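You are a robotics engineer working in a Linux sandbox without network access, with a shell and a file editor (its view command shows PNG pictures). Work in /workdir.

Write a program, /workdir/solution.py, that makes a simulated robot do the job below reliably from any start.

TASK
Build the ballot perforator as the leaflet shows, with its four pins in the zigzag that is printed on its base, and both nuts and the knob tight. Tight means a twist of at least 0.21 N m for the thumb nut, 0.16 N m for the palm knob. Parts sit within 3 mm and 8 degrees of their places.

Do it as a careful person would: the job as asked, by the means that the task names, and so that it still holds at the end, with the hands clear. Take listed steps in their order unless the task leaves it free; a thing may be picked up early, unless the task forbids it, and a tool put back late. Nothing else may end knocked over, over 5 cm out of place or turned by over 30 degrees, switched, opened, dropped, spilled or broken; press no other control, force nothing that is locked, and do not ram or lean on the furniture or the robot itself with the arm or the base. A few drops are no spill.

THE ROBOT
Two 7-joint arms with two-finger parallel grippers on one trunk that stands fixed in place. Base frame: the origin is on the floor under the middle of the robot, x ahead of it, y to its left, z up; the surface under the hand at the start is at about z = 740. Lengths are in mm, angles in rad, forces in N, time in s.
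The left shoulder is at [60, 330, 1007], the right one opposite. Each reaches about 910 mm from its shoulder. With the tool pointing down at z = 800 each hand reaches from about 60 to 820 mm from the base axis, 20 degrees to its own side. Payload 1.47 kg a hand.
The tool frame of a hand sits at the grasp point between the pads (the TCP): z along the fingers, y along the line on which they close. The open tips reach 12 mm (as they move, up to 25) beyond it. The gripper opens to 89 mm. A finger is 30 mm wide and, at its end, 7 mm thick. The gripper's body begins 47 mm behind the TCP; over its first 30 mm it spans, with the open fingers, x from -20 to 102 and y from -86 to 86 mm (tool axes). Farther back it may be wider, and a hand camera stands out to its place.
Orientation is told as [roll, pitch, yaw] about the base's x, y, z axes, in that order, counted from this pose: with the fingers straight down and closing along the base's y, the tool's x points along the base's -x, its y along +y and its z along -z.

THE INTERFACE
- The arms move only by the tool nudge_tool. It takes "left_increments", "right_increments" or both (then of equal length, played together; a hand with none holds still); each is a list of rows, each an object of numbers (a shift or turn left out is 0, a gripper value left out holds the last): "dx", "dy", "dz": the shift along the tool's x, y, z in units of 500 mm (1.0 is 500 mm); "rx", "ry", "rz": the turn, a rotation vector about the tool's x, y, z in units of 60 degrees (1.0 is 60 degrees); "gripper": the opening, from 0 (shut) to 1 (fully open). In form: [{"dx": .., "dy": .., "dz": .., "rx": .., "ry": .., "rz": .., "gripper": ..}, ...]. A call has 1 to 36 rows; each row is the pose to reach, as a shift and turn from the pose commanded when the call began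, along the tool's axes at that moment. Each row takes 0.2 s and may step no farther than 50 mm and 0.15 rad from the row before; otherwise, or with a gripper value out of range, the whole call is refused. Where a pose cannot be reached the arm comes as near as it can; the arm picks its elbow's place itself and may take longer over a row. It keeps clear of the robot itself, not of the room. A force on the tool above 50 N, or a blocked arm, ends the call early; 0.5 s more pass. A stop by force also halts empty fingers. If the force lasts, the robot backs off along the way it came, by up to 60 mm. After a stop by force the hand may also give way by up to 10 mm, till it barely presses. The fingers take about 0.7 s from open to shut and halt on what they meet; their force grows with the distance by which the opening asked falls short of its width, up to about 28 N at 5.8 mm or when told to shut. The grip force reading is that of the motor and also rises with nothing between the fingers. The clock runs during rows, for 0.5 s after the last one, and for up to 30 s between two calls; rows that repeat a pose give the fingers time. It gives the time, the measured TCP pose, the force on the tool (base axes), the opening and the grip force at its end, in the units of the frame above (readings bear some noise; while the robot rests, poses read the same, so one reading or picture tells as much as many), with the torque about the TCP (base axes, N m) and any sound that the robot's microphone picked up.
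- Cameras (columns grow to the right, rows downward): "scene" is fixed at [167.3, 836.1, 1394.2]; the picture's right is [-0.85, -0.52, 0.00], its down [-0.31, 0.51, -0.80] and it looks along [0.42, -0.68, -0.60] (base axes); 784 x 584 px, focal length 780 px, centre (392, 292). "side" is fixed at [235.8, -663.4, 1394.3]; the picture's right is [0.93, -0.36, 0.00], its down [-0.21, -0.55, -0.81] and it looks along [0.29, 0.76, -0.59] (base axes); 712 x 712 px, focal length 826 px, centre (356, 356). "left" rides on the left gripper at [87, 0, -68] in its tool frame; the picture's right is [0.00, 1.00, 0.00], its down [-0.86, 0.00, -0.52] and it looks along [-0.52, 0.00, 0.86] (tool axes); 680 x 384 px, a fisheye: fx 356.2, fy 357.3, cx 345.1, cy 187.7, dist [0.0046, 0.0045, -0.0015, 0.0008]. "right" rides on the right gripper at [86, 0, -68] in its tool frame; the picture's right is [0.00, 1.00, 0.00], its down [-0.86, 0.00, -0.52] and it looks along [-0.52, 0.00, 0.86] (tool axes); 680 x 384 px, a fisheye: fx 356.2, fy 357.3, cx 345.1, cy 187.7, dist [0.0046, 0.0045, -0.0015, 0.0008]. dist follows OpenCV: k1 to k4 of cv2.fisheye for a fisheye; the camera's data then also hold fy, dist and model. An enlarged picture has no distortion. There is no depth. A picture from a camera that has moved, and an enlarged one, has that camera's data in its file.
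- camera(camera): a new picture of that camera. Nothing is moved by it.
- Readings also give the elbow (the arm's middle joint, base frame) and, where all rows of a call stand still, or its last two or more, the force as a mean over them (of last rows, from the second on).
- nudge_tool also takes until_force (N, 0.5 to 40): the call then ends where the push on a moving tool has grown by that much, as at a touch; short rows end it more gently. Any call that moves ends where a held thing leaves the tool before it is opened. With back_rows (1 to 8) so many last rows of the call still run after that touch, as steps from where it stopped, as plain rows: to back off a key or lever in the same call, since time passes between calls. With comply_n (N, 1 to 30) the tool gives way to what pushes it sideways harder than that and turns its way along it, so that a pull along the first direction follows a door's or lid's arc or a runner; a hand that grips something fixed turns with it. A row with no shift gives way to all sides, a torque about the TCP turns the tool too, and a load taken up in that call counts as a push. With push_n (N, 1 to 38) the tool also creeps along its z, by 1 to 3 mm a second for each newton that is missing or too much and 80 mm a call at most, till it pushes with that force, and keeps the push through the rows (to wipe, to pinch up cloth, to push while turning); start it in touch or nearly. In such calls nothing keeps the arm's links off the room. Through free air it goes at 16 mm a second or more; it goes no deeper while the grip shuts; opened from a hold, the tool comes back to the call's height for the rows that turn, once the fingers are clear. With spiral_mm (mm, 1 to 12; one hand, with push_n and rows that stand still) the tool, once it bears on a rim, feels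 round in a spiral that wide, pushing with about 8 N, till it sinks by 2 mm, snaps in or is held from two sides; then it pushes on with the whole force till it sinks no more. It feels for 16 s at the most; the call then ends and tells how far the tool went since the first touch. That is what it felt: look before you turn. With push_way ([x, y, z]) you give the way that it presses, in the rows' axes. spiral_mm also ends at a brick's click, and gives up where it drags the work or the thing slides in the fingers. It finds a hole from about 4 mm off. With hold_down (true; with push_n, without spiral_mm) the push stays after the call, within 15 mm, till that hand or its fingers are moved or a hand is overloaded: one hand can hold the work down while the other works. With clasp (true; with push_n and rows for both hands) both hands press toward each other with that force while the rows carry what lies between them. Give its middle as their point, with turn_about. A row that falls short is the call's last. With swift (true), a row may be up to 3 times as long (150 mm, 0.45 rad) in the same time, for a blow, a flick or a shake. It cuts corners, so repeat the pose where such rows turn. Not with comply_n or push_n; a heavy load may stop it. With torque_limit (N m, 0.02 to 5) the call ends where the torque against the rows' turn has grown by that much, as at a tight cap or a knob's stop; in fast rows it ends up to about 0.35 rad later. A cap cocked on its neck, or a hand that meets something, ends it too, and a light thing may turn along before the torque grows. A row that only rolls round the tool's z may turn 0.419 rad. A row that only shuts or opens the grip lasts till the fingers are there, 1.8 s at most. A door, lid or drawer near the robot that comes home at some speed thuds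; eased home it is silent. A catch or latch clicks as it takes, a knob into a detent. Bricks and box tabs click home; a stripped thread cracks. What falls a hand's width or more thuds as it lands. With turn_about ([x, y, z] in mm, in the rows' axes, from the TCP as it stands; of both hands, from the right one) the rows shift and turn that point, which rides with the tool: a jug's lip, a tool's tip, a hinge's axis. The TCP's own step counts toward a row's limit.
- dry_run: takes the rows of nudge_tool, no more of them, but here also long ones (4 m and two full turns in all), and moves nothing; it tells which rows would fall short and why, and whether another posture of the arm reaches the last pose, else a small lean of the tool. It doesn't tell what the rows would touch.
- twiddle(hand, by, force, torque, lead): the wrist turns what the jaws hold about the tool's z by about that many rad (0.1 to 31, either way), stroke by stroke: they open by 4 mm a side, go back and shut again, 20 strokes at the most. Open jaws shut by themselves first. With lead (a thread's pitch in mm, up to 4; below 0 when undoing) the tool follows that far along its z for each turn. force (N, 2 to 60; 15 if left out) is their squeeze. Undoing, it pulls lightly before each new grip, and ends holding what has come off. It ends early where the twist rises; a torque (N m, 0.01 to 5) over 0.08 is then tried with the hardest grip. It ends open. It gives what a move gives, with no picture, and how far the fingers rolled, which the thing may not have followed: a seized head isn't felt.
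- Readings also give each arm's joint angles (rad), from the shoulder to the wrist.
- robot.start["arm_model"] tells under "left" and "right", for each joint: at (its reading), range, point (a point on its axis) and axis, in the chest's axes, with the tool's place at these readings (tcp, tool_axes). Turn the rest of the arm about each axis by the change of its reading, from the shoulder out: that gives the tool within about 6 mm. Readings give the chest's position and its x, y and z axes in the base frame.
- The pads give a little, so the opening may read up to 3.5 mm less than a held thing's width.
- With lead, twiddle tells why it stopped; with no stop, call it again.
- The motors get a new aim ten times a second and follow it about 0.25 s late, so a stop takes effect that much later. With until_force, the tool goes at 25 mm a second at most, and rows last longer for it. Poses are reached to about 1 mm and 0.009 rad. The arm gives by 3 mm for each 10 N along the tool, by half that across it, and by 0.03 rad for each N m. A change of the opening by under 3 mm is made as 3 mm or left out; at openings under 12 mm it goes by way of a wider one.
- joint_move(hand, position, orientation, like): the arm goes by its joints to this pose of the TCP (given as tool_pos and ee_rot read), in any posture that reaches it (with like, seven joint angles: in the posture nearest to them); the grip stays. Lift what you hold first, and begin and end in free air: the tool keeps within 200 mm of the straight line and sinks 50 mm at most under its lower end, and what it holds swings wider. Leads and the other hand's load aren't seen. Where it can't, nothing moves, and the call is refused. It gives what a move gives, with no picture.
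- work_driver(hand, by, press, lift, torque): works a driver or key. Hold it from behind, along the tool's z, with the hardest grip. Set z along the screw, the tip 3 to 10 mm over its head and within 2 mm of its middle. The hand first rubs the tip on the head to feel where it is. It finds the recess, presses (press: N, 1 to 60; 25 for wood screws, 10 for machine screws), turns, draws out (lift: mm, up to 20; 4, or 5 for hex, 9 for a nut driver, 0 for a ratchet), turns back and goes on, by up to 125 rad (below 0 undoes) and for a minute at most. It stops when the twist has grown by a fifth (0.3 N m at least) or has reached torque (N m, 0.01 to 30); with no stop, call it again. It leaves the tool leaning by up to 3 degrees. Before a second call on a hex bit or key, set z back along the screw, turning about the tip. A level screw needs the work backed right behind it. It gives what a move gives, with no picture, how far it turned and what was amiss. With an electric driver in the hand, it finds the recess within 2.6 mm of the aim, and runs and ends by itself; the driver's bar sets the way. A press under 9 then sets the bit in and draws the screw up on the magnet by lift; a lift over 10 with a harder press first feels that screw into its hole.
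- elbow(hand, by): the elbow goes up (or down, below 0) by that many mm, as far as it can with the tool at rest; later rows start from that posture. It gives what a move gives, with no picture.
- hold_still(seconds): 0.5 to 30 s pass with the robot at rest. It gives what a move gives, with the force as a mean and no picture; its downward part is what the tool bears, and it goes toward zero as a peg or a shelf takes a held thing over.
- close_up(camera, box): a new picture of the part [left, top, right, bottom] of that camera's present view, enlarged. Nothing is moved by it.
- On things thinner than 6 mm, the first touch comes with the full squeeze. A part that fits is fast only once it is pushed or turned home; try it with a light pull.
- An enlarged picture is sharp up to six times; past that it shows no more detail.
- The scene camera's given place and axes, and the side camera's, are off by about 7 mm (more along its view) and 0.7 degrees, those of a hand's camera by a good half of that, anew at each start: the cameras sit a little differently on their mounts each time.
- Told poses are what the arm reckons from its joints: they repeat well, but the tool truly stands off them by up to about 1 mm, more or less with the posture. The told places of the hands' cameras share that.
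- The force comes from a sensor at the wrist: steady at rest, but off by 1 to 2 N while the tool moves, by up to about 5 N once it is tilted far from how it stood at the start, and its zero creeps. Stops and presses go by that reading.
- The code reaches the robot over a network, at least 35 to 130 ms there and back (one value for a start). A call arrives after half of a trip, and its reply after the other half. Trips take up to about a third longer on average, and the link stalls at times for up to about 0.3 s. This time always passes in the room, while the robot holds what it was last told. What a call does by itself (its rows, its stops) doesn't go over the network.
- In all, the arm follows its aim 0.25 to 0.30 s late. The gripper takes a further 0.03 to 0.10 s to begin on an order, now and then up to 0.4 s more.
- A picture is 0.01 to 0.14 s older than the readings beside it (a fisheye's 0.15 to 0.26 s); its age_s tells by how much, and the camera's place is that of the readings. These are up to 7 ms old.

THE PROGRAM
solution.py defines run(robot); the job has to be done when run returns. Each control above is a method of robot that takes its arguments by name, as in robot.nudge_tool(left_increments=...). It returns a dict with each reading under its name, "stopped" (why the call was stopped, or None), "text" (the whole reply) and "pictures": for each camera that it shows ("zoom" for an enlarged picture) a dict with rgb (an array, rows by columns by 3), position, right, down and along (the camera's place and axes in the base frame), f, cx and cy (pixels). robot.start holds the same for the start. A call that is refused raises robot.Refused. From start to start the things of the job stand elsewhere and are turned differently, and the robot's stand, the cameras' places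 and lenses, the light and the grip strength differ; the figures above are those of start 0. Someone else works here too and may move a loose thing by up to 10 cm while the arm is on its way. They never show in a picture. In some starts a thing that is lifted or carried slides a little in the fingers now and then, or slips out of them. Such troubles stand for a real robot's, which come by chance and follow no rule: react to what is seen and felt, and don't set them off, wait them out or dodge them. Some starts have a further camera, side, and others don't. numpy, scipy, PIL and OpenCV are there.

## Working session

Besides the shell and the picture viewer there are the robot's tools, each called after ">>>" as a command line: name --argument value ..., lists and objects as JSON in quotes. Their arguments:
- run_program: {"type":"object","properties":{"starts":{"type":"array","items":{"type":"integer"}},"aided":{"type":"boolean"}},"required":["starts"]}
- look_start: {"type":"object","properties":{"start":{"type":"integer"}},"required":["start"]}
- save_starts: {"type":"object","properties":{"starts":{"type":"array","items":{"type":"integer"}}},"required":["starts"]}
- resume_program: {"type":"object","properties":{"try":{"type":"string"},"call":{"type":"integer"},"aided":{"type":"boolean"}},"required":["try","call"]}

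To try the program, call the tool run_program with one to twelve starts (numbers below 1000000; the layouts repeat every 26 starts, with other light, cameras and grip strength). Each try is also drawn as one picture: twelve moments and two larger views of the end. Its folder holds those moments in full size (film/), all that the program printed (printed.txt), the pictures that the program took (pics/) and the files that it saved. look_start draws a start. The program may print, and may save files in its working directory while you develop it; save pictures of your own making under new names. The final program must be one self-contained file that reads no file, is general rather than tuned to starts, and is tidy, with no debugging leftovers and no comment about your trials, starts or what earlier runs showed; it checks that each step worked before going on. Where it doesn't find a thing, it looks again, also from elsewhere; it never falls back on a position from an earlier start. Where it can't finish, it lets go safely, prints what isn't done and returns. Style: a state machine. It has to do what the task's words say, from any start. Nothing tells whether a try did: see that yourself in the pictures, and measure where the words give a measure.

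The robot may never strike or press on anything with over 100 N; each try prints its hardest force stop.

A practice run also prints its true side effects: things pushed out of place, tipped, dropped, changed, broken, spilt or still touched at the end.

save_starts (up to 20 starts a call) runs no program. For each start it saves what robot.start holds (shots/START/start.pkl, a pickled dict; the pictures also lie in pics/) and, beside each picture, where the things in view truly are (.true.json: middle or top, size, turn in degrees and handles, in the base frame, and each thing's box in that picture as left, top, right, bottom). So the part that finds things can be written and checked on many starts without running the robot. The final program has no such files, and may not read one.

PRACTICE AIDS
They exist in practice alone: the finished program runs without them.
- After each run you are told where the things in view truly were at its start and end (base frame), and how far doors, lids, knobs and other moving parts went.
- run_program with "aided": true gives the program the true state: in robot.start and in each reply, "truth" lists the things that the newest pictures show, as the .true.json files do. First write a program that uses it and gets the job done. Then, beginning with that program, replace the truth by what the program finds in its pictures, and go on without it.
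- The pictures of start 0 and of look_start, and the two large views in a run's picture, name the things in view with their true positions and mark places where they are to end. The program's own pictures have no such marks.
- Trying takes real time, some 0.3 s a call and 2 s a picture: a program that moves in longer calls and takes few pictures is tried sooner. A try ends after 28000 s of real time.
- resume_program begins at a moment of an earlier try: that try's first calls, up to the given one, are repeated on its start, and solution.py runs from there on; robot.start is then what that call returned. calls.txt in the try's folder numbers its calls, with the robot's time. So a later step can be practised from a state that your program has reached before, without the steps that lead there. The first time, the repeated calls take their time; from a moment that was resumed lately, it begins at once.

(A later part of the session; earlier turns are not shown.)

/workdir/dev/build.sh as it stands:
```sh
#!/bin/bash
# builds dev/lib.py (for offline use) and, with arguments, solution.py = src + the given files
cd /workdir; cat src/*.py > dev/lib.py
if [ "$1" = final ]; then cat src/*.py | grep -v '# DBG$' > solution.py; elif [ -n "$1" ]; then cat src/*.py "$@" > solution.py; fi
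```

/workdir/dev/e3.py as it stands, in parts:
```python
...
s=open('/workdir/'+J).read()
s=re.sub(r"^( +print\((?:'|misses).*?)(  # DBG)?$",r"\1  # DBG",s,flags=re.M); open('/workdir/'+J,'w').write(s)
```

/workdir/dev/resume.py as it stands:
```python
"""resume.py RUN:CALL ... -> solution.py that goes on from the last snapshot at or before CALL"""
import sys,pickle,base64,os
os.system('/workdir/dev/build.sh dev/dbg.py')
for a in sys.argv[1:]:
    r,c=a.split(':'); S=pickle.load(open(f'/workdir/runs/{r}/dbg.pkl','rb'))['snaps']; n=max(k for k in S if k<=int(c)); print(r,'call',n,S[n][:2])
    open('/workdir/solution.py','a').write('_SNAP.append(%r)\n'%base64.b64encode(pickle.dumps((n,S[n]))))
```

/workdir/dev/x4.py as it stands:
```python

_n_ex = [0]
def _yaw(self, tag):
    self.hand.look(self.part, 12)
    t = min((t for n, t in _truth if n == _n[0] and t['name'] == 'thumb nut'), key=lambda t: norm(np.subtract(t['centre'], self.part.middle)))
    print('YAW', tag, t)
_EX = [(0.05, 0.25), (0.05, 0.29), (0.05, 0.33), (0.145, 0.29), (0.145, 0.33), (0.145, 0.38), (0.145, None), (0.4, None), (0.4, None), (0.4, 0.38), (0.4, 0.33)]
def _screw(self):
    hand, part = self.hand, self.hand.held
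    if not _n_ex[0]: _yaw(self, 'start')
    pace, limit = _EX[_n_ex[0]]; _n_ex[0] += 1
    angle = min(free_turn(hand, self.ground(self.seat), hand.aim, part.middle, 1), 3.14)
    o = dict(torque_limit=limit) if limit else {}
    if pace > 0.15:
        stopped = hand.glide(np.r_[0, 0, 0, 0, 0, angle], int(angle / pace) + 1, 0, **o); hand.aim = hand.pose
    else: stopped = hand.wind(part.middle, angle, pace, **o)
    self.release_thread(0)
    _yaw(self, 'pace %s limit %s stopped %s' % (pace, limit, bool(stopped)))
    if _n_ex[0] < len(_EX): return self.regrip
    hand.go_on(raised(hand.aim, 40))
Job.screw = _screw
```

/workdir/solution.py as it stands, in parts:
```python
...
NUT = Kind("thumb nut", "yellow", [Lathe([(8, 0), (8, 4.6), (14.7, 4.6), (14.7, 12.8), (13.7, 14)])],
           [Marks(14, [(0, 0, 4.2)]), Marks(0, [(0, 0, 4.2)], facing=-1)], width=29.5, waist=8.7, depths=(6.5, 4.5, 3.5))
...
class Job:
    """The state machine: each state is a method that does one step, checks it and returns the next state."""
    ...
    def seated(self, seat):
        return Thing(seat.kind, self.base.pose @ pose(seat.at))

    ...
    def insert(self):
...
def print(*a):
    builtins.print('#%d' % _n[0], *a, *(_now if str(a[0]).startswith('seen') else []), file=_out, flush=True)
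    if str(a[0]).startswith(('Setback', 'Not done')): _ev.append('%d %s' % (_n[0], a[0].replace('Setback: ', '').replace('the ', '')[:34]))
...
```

```bash
cd /workdir && sed -i 's/^_EX = .*/_EX = [(0.145, 0.22), (0.145, 0.25), (0.145, 0.27), (0.145, None), (0.145, None), (0.4, None), (0.4, None), (0.4, 0.29)]/' dev/x4.py && cat >> dev/x4.py <<'E'
_rg = Job.regrip; _sw = []
def _rg2(self):
    if _sw: return _rg(self)
    _sw.append(1)
    self.seat = next(s for s in self.filled if s.kind is NUT and s is not self.seat); self.part = self.seated(self.seat)
    return self.reach_thread
Job.regrip = _rg2
E
python dev/resume.py 044_start30008:709 && cat dev/x4.py >> solution.py && python -c "import solution; print('ok')"
```

```text
044_start30008 call 708 ('regrip', 1226.7)
ok
```

>>> resume_program --try "044_start30008" --call 708 --aided true

```text
start 30008: the program ran to its end; ended at 1339 s after 70 calls; force stops 0; side effects: none; picture: runs/046_start30008/film.png
truly, at the start (base frame, mm): perforator base middle [436.0, 173.0, 792.0], turned 178.0 degrees; die plate middle [593.0, 524.0, 754.0], turned -120.0 degrees; guide plate middle [811.0, 547.0, 745.0], turned 150.0 degrees; pin plate middle [494.0, -104.0, 744.0], turned 92.0 degrees; press plate middle [670.0, 61.0, 760.0], turned -45.0 degrees; marking pin middle [665.0, 380.0, 745.0], turned 139.0 degrees; marking pin middle [400.0, 342.0, 745.0], turned 143.0 degrees; marking pin middle [562.0, 341.0, 745.0], turned 179.0 degrees; marking pin middle [602.0, 345.0, 745.0], turned -171.0 degrees; buffer sleeve middle [743.0, 362.0, 750.0], turned -114.0 degrees; buffer sleeve middle [725.0, 427.0, 750.0], turned 98.0 degrees; thumb nut middle [777.0, 19.0, 747.0], turned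 -161.0 degrees; thumb nut middle [743.0, -166.0, 747.0], turned -94.0 degrees; palm knob middle [802.0, -45.0, 756.0], turned -97.0 degrees; plate rest middle [625.0, 3.0, 746.0], turned -62.0 degrees
truly, at the end (base frame, mm): perforator base middle [436.0, 173.0, 792.0], turned 179.0 degrees; die plate middle [436.0, 174.0, 764.0], turned 179.0 degrees; guide plate middle [436.0, 173.0, 773.0], turned -1.0 degrees; pin plate middle [436.0, 173.0, 802.0], turned 178.0 degrees; press plate middle [436.0, 174.0, 828.0], turned -2.0 degrees; marking pin middle [403.0, 188.0, 795.0], turned -15.0 degrees; marking pin middle [447.0, 187.0, 795.0], turned -11.0 degrees; buffer sleeve middle [498.0, 172.0, 788.0], turned 67.0 degrees; thumb nut middle [498.0, 172.0, 834.0], turned 157.0 degrees; thumb nut middle [374.0, 175.0, 835.0], turned -104.0 degrees; palm knob middle [802.0, -45.0, 756.0], turned -97.0 degrees
filled 12 real 212 cpu 3 events 1
```

```bash
cd /workdir && grep -E "YAW|Setback|Traceback|Error" runs/046_start30008/log.txt | sed "s/{'name': 'thumb nut', 'centre'://" | cut -c1-130; python - <<'E'
import pickle
d=pickle.load(open('/workdir/runs/044_start30008/dbg.pkl','rb'))
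last=None
for n,t in d['truth']:
    if t['name']=='thumb nut' and abs(t['centre'][0]-374)<3 and n>500 and t['yaw']!=last: print(n,t['yaw'],end='; '); last=t['yaw']
E
```

```text
#715 YAW start  [374.0, 175.0, 835.0], 'yaw': -87.0}
#718 YAW pace 0.145 limit 0.22 stopped True  [374.0, 175.0, 835.0], 'yaw': -87.0}
#726 YAW pace 0.145 limit 0.25 stopped False  [374.0, 175.0, 835.0], 'yaw': -90.0}
#734 YAW pace 0.145 limit 0.27 stopped True  [374.0, 175.0, 835.0], 'yaw': -91.0}
#742 YAW pace 0.145 limit None stopped False  [374.0, 175.0, 835.0], 'yaw': -93.0}
#750 YAW pace 0.145 limit None stopped False  [374.0, 175.0, 835.0], 'yaw': -96.0}
#758 YAW pace 0.4 limit None stopped False  [374.0, 175.0, 835.0], 'yaw': -102.0}
#766 YAW pace 0.4 limit None stopped False  [374.0, 175.0, 835.0], 'yaw': -103.0}
#774 YAW pace 0.4 limit 0.29 stopped False  [374.0, 175.0, 835.0], 'yaw': -104.0}
502 32.0; 660 -67.0; 709 -87.0; 793 -86.0; 
```

```bash
cd /workdir && dev/build.sh final && cp solution.py final_047.py && diff -rq src src_044; wc -l solution.py && echo "long: $(awk 'length>130' solution.py | wc -l)" && grep -n "DBG\|print(\|open(\|truth\|pickle" solution.py; python - <<'E'
import ast,re,sys
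sys.path.insert(0,'/workdir')
s=open('/workdir/solution.py').read()
t=ast.parse(s)
names=[n.name for n in ast.walk(t) if isinstance(n,(ast.FunctionDef,ast.ClassDef))]
for n in t.body:
    if isinstance(n,ast.Assign):
        for x in ast.walk(n.targets[0]):
            if isinstance(x,ast.Name): names.append(x.id)
print('unused',[n for n in set(names) if len(re.findall(r'\b'+n+r'\b',s))<2])
import solution; print('ok')
E
```

```text
2133 solution.py
long: 0
1550:                print(f"Setback: {setback}.")
2099:            print(f"Fitted: {seat.kind.name}.")
2123:                print(f"Setback: {setback}.")
2127:            print(f"Not done: {', '.join(undone) or 'nothing is fitted'}.")
2129:            print("The perforator is built, with both nuts and the knob tight.")
unused ['__post_init__']
ok
```

>>> run_program --starts '[30009,30010,30011,30012,30013,30014,30015,30019]'

```text
start 30009: the program ran to its end; ended at 1473 s after 828 calls; force stops 0; side effects: none; picture: runs/047_start30009/film.png
truly, at the start (base frame, mm): perforator base middle [549.0, 261.0, 792.0], turned 170.0 degrees; die plate middle [524.0, 476.0, 756.0], turned -94.0 degrees; guide plate middle [631.0, 473.0, 757.0], turned 97.0 degrees; pin plate middle [470.0, 6.0, 752.0], turned 45.0 degrees; press plate middle [704.0, -134.0, 758.0], turned 134.0 degrees; marking pin middle [797.0, 38.0, 745.0], turned 83.0 degrees; marking pin middle [400.0, 238.0, 745.0], turned 100.0 degrees; marking pin middle [718.0, -13.0, 745.0], turned -37.0 degrees; marking pin middle [602.0, -179.0, 745.0], turned 169.0 degrees; buffer sleeve middle [337.0, 327.0, 750.0], turned -82.0 degrees; buffer sleeve middle [782.0, 235.0, 750.0], turned 113.0 degrees; thumb nut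 middle [440.0, 160.0, 747.0], turned 66.0 degrees; thumb nut middle [796.0, -12.0, 747.0], turned 19.0 degrees; palm knob middle [667.0, 103.0, 756.0], turned -96.0 degrees; plate rest middle [569.0, 473.0, 746.0], turned -94.0 degrees; circuit board middle [620.0, -714.0, 760.0], turned -90.0 degrees
truly, at the end (base frame, mm): perforator base middle [548.0, 261.0, 792.0], turned 170.0 degrees; die plate middle [548.0, 261.0, 764.0], turned 170.0 degrees; guide plate middle [548.0, 261.0, 773.0], turned -10.0 degrees; pin plate middle [548.0, 261.0, 802.0], turned 170.0 degrees; press plate middle [549.0, 261.0, 828.0], turned 170.0 degrees; marking pin middle [561.0, 274.0, 795.0], turned -4.0 degrees; marking pin middle [518.0, 281.0, 795.0], turned -45.0 degrees; marking pin middle [578.0, 242.0, 795.0], turned -176.0 degrees; marking pin middle [535.0, 250.0, 795.0], turned -174.0 degrees; buffer sleeve middle [487.0, 272.0, 788.0], turned -148.0 degrees; buffer sleeve middle [609.0, 250.0, 788.0], turned 89.0 degrees; thumb nut middle [610.0, 250.0, 835.0], turned -52.0 degrees; thumb nut middle [487.0, 272.0, 834.0], turned 134.0 degrees; palm knob middle [549.0, 261.0, 844.0], turned 59.0 degrees; plate rest middle [569.0, 473.0, 746.0], turned -94.0 degrees
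Fitted: die plate.
Fitted: guide plate.
Fitted: buffer sleeve.
Fitted: buffer sleeve.
Fitted: pin plate.
Fitted: marking pin.
Fitted: marking pin.
Fitted: marking pin.
Fitted: marking pin.
Fitted: press plate.
Fitted: thumb nut.
Setback: the thumb nut has slipped.
Fitted: thumb nut.
Fitted: palm knob.
The perforator is built, with both nuts and the knob tight.

start 30010: the program ran to its end; ended at 2149 s after 1214 calls; force stops 0; side effects: none; picture: runs/047_start30010/film.png
truly, at the start (base frame, mm): perforator base middle [419.0, 132.0, 792.0], turned -15.0 degrees; die plate middle [476.0, 472.0, 751.0], turned -45.0 degrees; guide plate middle [668.0, 327.0, 754.0], turned -121.0 degrees; pin plate middle [422.0, -151.0, 744.0], turned -31.0 degrees; press plate middle [617.0, -87.0, 759.0], turned 100.0 degrees; marking pin middle [622.0, 83.0, 745.0], turned 172.0 degrees; marking pin middle [682.0, -227.0, 745.0], turned 116.0 degrees; marking pin middle [794.0, 470.0, 745.0], turned -123.0 degrees; marking pin middle [666.0, 140.0, 745.0], turned 7.0 degrees; buffer sleeve middle [569.0, 123.0, 750.0], turned 179.0 degrees; buffer sleeve middle [459.0, 241.0, 750.0], turned -3.0 degrees; thumb nut middle [830.0, -224.0, 747.0], turned -94.0 degrees; thumb nut middle [582.0, 212.0, 747.0], turned -58.0 degrees; palm knob middle [706.0, -42.0, 756.0], turned 23.0 degrees; plate rest middle [560.0, -92.0, 746.0], turned -117.0 degrees; plate rest middle [595.0, 375.0, 746.0], turned -90.0 degrees
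truly, at the end (base frame, mm): perforator base middle [419.0, 132.0, 792.0], turned -15.0 degrees; die plate middle [419.0, 132.0, 764.0], turned 165.0 degrees; guide plate middle [419.0, 131.0, 773.0], turned 165.0 degrees; pin plate middle [420.0, 132.0, 802.0], turned -15.0 degrees; press plate middle [420.0, 131.0, 828.0], turned 165.0 degrees; marking pin middle [448.0, 110.0, 795.0], turned 156.0 degrees; marking pin middle [434.0, 142.0, 795.0], turned -120.0 degrees; marking pin middle [391.0, 154.0, 795.0], turned -165.0 degrees; marking pin middle [405.0, 121.0, 795.0], turned 163.0 degrees; buffer sleeve middle [479.0, 116.0, 788.0], turned 135.0 degrees; buffer sleeve middle [360.0, 147.0, 788.0], turned -4.0 degrees; thumb nut middle [359.0, 148.0, 834.0], turned -177.0 degrees; thumb nut middle [479.0, 116.0, 835.0], turned -165.0 degrees; palm knob middle [419.0, 131.0, 844.0], turned 84.0 degrees
Fitted: die plate.
Fitted: guide plate.
Fitted: buffer sleeve.
Fitted: buffer sleeve.
Fitted: pin plate.
Fitted: marking pin.
Fitted: marking pin.
Setback: the marking pin has slipped.
Fitted: marking pin.
Fitted: marking pin.
Fitted: press plate.
Fitted: thumb nut.
Setback: the thumb nut has slipped.
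Setback: the thumb nut has slipped.
Fitted: thumb nut.
Setback: the palm knob has slipped.
Fitted: palm knob.
The perforator is built, with both nuts and the knob tight.

start 30011: the program ran to its end; ended at 1516 s after 813 calls; force stops 0; side effects: none; picture: runs/047_start30011/film.png
truly, at the start (base frame, mm): perforator base middle [616.0, 168.0, 792.0], turned -93.0 degrees; die plate middle [402.0, 346.0, 744.0], turned -60.0 degrees; guide plate middle [702.0, 408.0, 757.0], turned -79.0 degrees; pin plate middle [790.0, -138.0, 744.0], turned 2.0 degrees; press plate middle [597.0, -150.0, 762.0], turned 37.0 degrees; marking pin middle [437.0, 108.0, 745.0], turned 28.0 degrees; marking pin middle [781.0, 212.0, 745.0], turned 174.0 degrees; marking pin middle [611.0, 41.0, 745.0], turned -88.0 degrees; marking pin middle [518.0, 50.0, 745.0], turned -164.0 degrees; buffer sleeve middle [515.0, 146.0, 750.0], turned -45.0 degrees; buffer sleeve middle [770.0, 298.0, 750.0], turned -1.0 degrees; thumb nut middle [395.0, 174.0, 747.0], turned -124.0 degrees; thumb nut middle [653.0, -211.0, 747.0], turned 19.0 degrees; palm knob middle [700.0, -290.0, 756.0], turned 63.0 degrees; plate rest middle [605.0, -89.0, 746.0], turned -92.0 degrees
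truly, at the end (base frame, mm): perforator base middle [616.0, 168.0, 792.0], turned -93.0 degrees; die plate middle [616.0, 168.0, 764.0], turned -93.0 degrees; guide plate middle [616.0, 168.0, 773.0], turned -93.0 degrees; pin plate middle [616.0, 168.0, 802.0], turned 87.0 degrees; press plate middle [616.0, 169.0, 828.0], turned 87.0 degrees; marking pin middle [601.0, 136.0, 795.0], turned 86.0 degrees; marking pin middle [632.0, 200.0, 795.0], turned 140.0 degrees; marking pin middle [630.0, 156.0, 795.0], turned 68.0 degrees; marking pin middle [603.0, 180.0, 795.0], turned 64.0 degrees; buffer sleeve middle [613.0, 106.0, 788.0], turned -34.0 degrees; buffer sleeve middle [619.0, 230.0, 788.0], turned -18.0 degrees; thumb nut middle [613.0, 106.0, 835.0], turned 26.0 degrees; thumb nut middle [619.0, 230.0, 834.0], turned 39.0 degrees; palm knob middle [615.0, 169.0, 844.0], turned -45.0 degrees
Setback: the die plate has slipped.
Fitted: die plate.
Fitted: guide plate.
Fitted: buffer sleeve.
Fitted: buffer sleeve.
Fitted: pin plate.
Fitted: marking pin.
Fitted: marking pin.
Fitted: marking pin.
Fitted: marking pin.
Fitted: press plate.
Fitted: thumb nut.
Fitted: thumb nut.
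Fitted: palm knob.
The perforator is built, with both nuts and the knob tight.

start 30012: the program ran to its end; ended at 1626 s after 855 calls; force stops 0; side effects: none; picture: runs/047_start30012/film.png
truly, at the start (base frame, mm): perforator base middle [595.0, 140.0, 792.0], turned -90.0 degrees; die plate middle [529.0, 457.0, 750.0], turned 120.0 degrees; guide plate middle [680.0, 378.0, 755.0], turned -90.0 degrees; pin plate middle [386.0, 115.0, 744.0], turned 74.0 degrees; press plate middle [583.0, -207.0, 756.0], turned -172.0 degrees; marking pin middle [498.0, 112.0, 745.0], turned -176.0 degrees; marking pin middle [742.0, 278.0, 745.0], turned -99.0 degrees; marking pin middle [601.0, 299.0, 745.0], turned -167.0 degrees; marking pin middle [751.0, -169.0, 745.0], turned -159.0 degrees; buffer sleeve middle [674.0, 236.0, 750.0], turned 163.0 degrees; buffer sleeve middle [561.0, 8.0, 750.0], turned -112.0 degrees; thumb nut middle [832.0, -244.0, 747.0], turned -99.0 degrees; thumb nut middle [761.0, 14.0, 747.0], turned 178.0 degrees; palm knob middle [678.0, -285.0, 756.0], turned 10.0 degrees; plate rest middle [637.0, 437.0, 746.0], turned -74.0 degrees; plate rest middle [623.0, -106.0, 746.0], turned -82.0 degrees
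truly, at the end (base frame, mm): perforator base middle [595.0, 140.0, 792.0], turned -90.0 degrees; die plate middle [595.0, 140.0, 764.0], turned 90.0 degrees; guide plate middle [595.0, 139.0, 773.0], turned -90.0 degrees; pin plate middle [596.0, 140.0, 802.0], turned 90.0 degrees; press plate middle [595.0, 139.0, 828.0], turned -91.0 degrees; marking pin middle [581.0, 107.0, 795.0], turned 119.0 degrees; marking pin middle [610.0, 173.0, 795.0], turned 107.0 degrees; marking pin middle [610.0, 129.0, 795.0], turned 167.0 degrees; marking pin middle [582.0, 151.0, 795.0], turned 75.0 degrees; buffer sleeve middle [595.0, 202.0, 788.0], turned 163.0 degrees; buffer sleeve middle [595.0, 78.0, 788.0], turned -92.0 degrees; thumb nut middle [595.0, 78.0, 835.0], turned 169.0 degrees; thumb nut middle [595.0, 202.0, 834.0], turned 158.0 degrees; palm knob middle [595.0, 139.0, 844.0], turned 39.0 degrees
Fitted: die plate.
Setback: the guide plate has slipped.
Setback: the guide plate has slipped.
Fitted: guide plate.
Fitted: buffer sleeve.
Fitted: buffer sleeve.
Fitted: pin plate.
Fitted: marking pin.
Fitted: marking pin.
Fitted: marking pin.
Fitted: marking pin.
Fitted: press plate.
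Fitted: thumb nut.
Fitted: thumb nut.
Fitted: palm knob.
The perforator is built, with both nuts and the knob tight.

start 30013: the program ran to its end; ended at 1548 s after 831 calls; force stops 0; side effects: none; picture: runs/047_start30013/film.png
truly, at the start (base frame, mm): perforator base middle [483.0, 111.0, 792.0], turned -144.0 degrees; die plate middle [595.0, 524.0, 744.0], turned 158.0 degrees; guide plate middle [597.0, 318.0, 755.0], turned 103.0 degrees; pin plate middle [475.0, -87.0, 751.0], turned 151.0 degrees; press plate middle [706.0, -54.0, 759.0], turned -176.0 degrees; marking pin middle [615.0, 57.0, 745.0], turned 96.0 degrees; marking pin middle [634.0, 179.0, 745.0], turned -172.0 degrees; marking pin middle [671.0, 168.0, 745.0], turned -8.0 degrees; marking pin middle [722.0, 3.0, 745.0], turned 86.0 degrees; buffer sleeve middle [695.0, 348.0, 750.0], turned -11.0 degrees; buffer sleeve middle [683.0, 290.0, 750.0], turned -33.0 degrees; thumb nut middle [560.0, -259.0, 747.0], turned -163.0 degrees; thumb nut middle [764.0, -151.0, 747.0], turned 37.0 degrees; palm knob middle [772.0, -248.0, 756.0], turned -174.0 degrees; plate rest middle [588.0, -89.0, 746.0], turned -103.0 degrees; plate rest middle [534.0, 362.0, 746.0], turned -75.0 degrees
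truly, at the end (base frame, mm): perforator base middle [483.0, 111.0, 792.0], turned -144.0 degrees; die plate middle [483.0, 111.0, 764.0], turned 36.0 degrees; guide plate middle [483.0, 111.0, 773.0], turned 36.0 degrees; pin plate middle [483.0, 112.0, 802.0], turned -144.0 degrees; press plate middle [483.0, 111.0, 828.0], turned -144.0 degrees; marking pin middle [483.0, 129.0, 795.0], turned -3.0 degrees; marking pin middle [482.0, 94.0, 795.0], turned 178.0 degrees; marking pin middle [518.0, 119.0, 795.0], turned -29.0 degrees; marking pin middle [448.0, 103.0, 795.0], turned 130.0 degrees; buffer sleeve middle [432.0, 75.0, 788.0], turned -80.0 degrees; buffer sleeve middle [533.0, 148.0, 788.0], turned -42.0 degrees; thumb nut middle [433.0, 75.0, 835.0], turned -165.0 degrees; thumb nut middle [533.0, 148.0, 834.0], turned -158.0 degrees; palm knob middle [483.0, 111.0, 844.0], turned 117.0 degrees; plate rest middle [535.0, 362.0, 746.0], turned -75.0 degrees
Fitted: die plate.
Fitted: guide plate.
Fitted: buffer sleeve.
Fitted: buffer sleeve.
Fitted: pin plate.
Fitted: marking pin.
Fitted: marking pin.
Fitted: marking pin.
Fitted: marking pin.
Fitted: press plate.
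Fitted: thumb nut.
Setback: the thumb nut is not where it was.
Fitted: thumb nut.
Fitted: palm knob.
The perforator is built, with both nuts and the knob tight.

start 30014: the program ran to its end; ended at 2016 s after 1048 calls; force stops 0; side effects: none; picture: runs/047_start30014/film.png
truly, at the start (base frame, mm): perforator base middle [645.0, 190.0, 792.0], turned -90.0 degrees; die plate middle [597.0, 428.0, 747.0], turned 31.0 degrees; guide plate middle [827.0, 478.0, 745.0], turned 112.0 degrees; pin plate middle [541.0, 26.0, 752.0], turned 2.0 degrees; press plate middle [511.0, 187.0, 750.0], turned -135.0 degrees; marking pin middle [803.0, 332.0, 745.0], turned 116.0 degrees; marking pin middle [726.0, 274.0, 745.0], turned -117.0 degrees; marking pin middle [675.0, 53.0, 745.0], turned -54.0 degrees; marking pin middle [725.0, 114.0, 745.0], turned -150.0 degrees; buffer sleeve middle [750.0, 331.0, 750.0], turned -107.0 degrees; buffer sleeve middle [726.0, 225.0, 750.0], turned -48.0 degrees; thumb nut middle [769.0, -41.0, 747.0], turned -29.0 degrees; thumb nut middle [644.0, -204.0, 747.0], turned -119.0 degrees; palm knob middle [777.0, -181.0, 756.0], turned 76.0 degrees; plate rest middle [616.0, -60.0, 746.0], turned -94.0 degrees; seal case middle [-40.0, 760.0, 748.0], turned 94.0 degrees
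truly, at the end (base frame, mm): perforator base middle [645.0, 190.0, 792.0], turned -90.0 degrees; die plate middle [645.0, 189.0, 764.0], turned 90.0 degrees; guide plate middle [645.0, 190.0, 773.0], turned 90.0 degrees; pin plate middle [645.0, 190.0, 802.0], turned 90.0 degrees; press plate middle [645.0, 190.0, 828.0], turned -90.0 degrees; marking pin middle [631.0, 201.0, 795.0], turned 109.0 degrees; marking pin middle [659.0, 179.0, 795.0], turned 54.0 degrees; marking pin middle [631.0, 157.0, 795.0], turned 136.0 degrees; marking pin middle [659.0, 223.0, 795.0], turned 97.0 degrees; buffer sleeve middle [645.0, 128.0, 788.0], turned -122.0 degrees; buffer sleeve middle [645.0, 251.0, 788.0], turned -33.0 degrees; thumb nut middle [645.0, 252.0, 834.0], turned -83.0 degrees; thumb nut middle [645.0, 128.0, 835.0], turned -85.0 degrees; palm knob middle [645.0, 190.0, 844.0], turned -29.0 degrees
Fitted: die plate.
Fitted: guide plate.
Fitted: buffer sleeve.
Fitted: buffer sleeve.
Setback: the pin plate has slipped.
Fitted: pin plate.
Fitted: marking pin.
Fitted: marking pin.
Fitted: marking pin.
Fitted: marking pin.
Fitted: press plate.
Fitted: thumb nut.
Fitted: thumb nut.
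Fitted: palm knob.
The perforator is built, with both nuts and the knob tight.

start 30015: the program ran to its end; ended at 1690 s after 897 calls; force stops 0; side effects: none; picture: runs/047_start30015/film.png
truly, at the start (base frame, mm): perforator base middle [495.0, 205.0, 792.0], turned -85.0 degrees; die plate middle [610.0, 568.0, 756.0], turned 46.0 degrees; guide plate middle [535.0, 408.0, 752.0], turned -14.0 degrees; pin plate middle [725.0, -214.0, 744.0], turned -16.0 degrees; press plate middle [461.0, 6.0, 750.0], turned -12.0 degrees; marking pin middle [653.0, 96.0, 745.0], turned 66.0 degrees; marking pin middle [603.0, 250.0, 745.0], turned -2.0 degrees; marking pin middle [591.0, 131.0, 745.0], turned 27.0 degrees; marking pin middle [755.0, 465.0, 745.0], turned 121.0 degrees; buffer sleeve middle [668.0, 212.0, 750.0], turned 62.0 degrees; buffer sleeve middle [749.0, 406.0, 750.0], turned 15.0 degrees; thumb nut middle [703.0, -13.0, 747.0], turned 59.0 degrees; thumb nut middle [811.0, -58.0, 747.0], turned -29.0 degrees; palm knob middle [779.0, 46.0, 756.0], turned -68.0 degrees; plate rest middle [588.0, -28.0, 746.0], turned -93.0 degrees; plate rest middle [592.0, 497.0, 746.0], turned -127.0 degrees
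truly, at the end (base frame, mm): perforator base middle [495.0, 205.0, 792.0], turned -85.0 degrees; die plate middle [495.0, 204.0, 764.0], turned -85.0 degrees; guide plate middle [496.0, 205.0, 773.0], turned -85.0 degrees; pin plate middle [495.0, 204.0, 802.0], turned 95.0 degrees; press plate middle [495.0, 204.0, 828.0], turned -85.0 degrees; marking pin middle [507.0, 238.0, 795.0], turned -40.0 degrees; marking pin middle [485.0, 171.0, 795.0], turned -105.0 degrees; marking pin middle [511.0, 195.0, 795.0], turned -58.0 degrees; marking pin middle [481.0, 214.0, 795.0], turned -54.0 degrees; buffer sleeve middle [501.0, 142.0, 788.0], turned 37.0 degrees; buffer sleeve middle [490.0, 266.0, 788.0], turned -11.0 degrees; thumb nut middle [501.0, 143.0, 835.0], turned -76.0 degrees; thumb nut middle [489.0, 266.0, 834.0], turned -76.0 degrees; palm knob middle [495.0, 204.0, 844.0], turned 101.0 degrees
Fitted: die plate.
Setback: the guide plate does not go in.
Fitted: guide plate.
Fitted: buffer sleeve.
Fitted: buffer sleeve.
Setback: the pin plate is not where it was.
Fitted: pin plate.
Fitted: marking pin.
Fitted: marking pin.
Fitted: marking pin.
Fitted: marking pin.
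Fitted: press plate.
Fitted: thumb nut.
Fitted: thumb nut.
Fitted: palm knob.
The perforator is built, with both nuts and the knob tight.

start 30019: the program ran to its end; ended at 1618 s after 890 calls; force stops 0; side effects: none; picture: runs/047_start30019/film.png
truly, at the start (base frame, mm): perforator base middle [489.0, 99.0, 792.0], turned 98.0 degrees; die plate middle [392.0, 363.0, 751.0], turned -150.0 degrees; guide plate middle [540.0, 359.0, 757.0], turned -89.0 degrees; pin plate middle [472.0, -102.0, 750.0], turned -62.0 degrees; press plate middle [803.0, -143.0, 750.0], turned 14.0 degrees; marking pin middle [665.0, 165.0, 745.0], turned -59.0 degrees; marking pin middle [739.0, 402.0, 745.0], turned -42.0 degrees; marking pin middle [691.0, 340.0, 745.0], turned -97.0 degrees; marking pin middle [680.0, 42.0, 745.0], turned 8.0 degrees; buffer sleeve middle [590.0, 155.0, 750.0], turned 95.0 degrees; buffer sleeve middle [884.0, 420.0, 750.0], turned -165.0 degrees; thumb nut middle [615.0, 52.0, 747.0], turned -60.0 degrees; thumb nut middle [846.0, -223.0, 747.0], turned 170.0 degrees; palm knob middle [614.0, -224.0, 756.0], turned -173.0 degrees; plate rest middle [595.0, -95.0, 746.0], turned -90.0 degrees; plate rest middle [495.0, 358.0, 746.0], turned -89.0 degrees
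truly, at the end (base frame, mm): perforator base middle [489.0, 99.0, 792.0], turned 98.0 degrees; die plate middle [490.0, 99.0, 764.0], turned 98.0 degrees; guide plate middle [490.0, 99.0, 773.0], turned -82.0 degrees; pin plate middle [490.0, 99.0, 802.0], turned -82.0 degrees; press plate middle [489.0, 98.0, 828.0], turned 98.0 degrees; marking pin middle [499.0, 133.0, 795.0], turned -44.0 degrees; marking pin middle [505.0, 90.0, 795.0], turned -64.0 degrees; marking pin middle [474.0, 108.0, 795.0], turned 127.0 degrees; marking pin middle [480.0, 64.0, 795.0], turned 69.0 degrees; buffer sleeve middle [498.0, 37.0, 788.0], turned 56.0 degrees; buffer sleeve middle [481.0, 160.0, 788.0], turned 37.0 degrees; thumb nut middle [498.0, 37.0, 835.0], turned 100.0 degrees; thumb nut middle [481.0, 160.0, 834.0], turned 139.0 degrees; palm knob middle [489.0, 98.0, 844.0], turned -30.0 degrees; plate rest middle [495.0, 358.0, 746.0], turned -89.0 degrees
Setback: the die plate is not where it was.
Fitted: die plate.
Fitted: guide plate.
Fitted: buffer sleeve.
Fitted: buffer sleeve.
Fitted: pin plate.
Fitted: marking pin.
Fitted: marking pin.
Fitted: marking pin.
Fitted: marking pin.
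Fitted: press plate.
Fitted: thumb nut.
Fitted: thumb nut.
Fitted: palm knob.
The perforator is built, with both nuts and the knob tight.
```

```bash
cd /workdir && cmp solution.py final_047.py && echo same && wc solution.py && ls runs | tail -12
```

```text
same
  2133  13508 109115 solution.py
044_start30008
044_start9016
045_start30008
046_start30008
047_start30009
047_start30010
047_start30011
047_start30012
047_start30013
047_start30014
047_start30015
047_start30019
```

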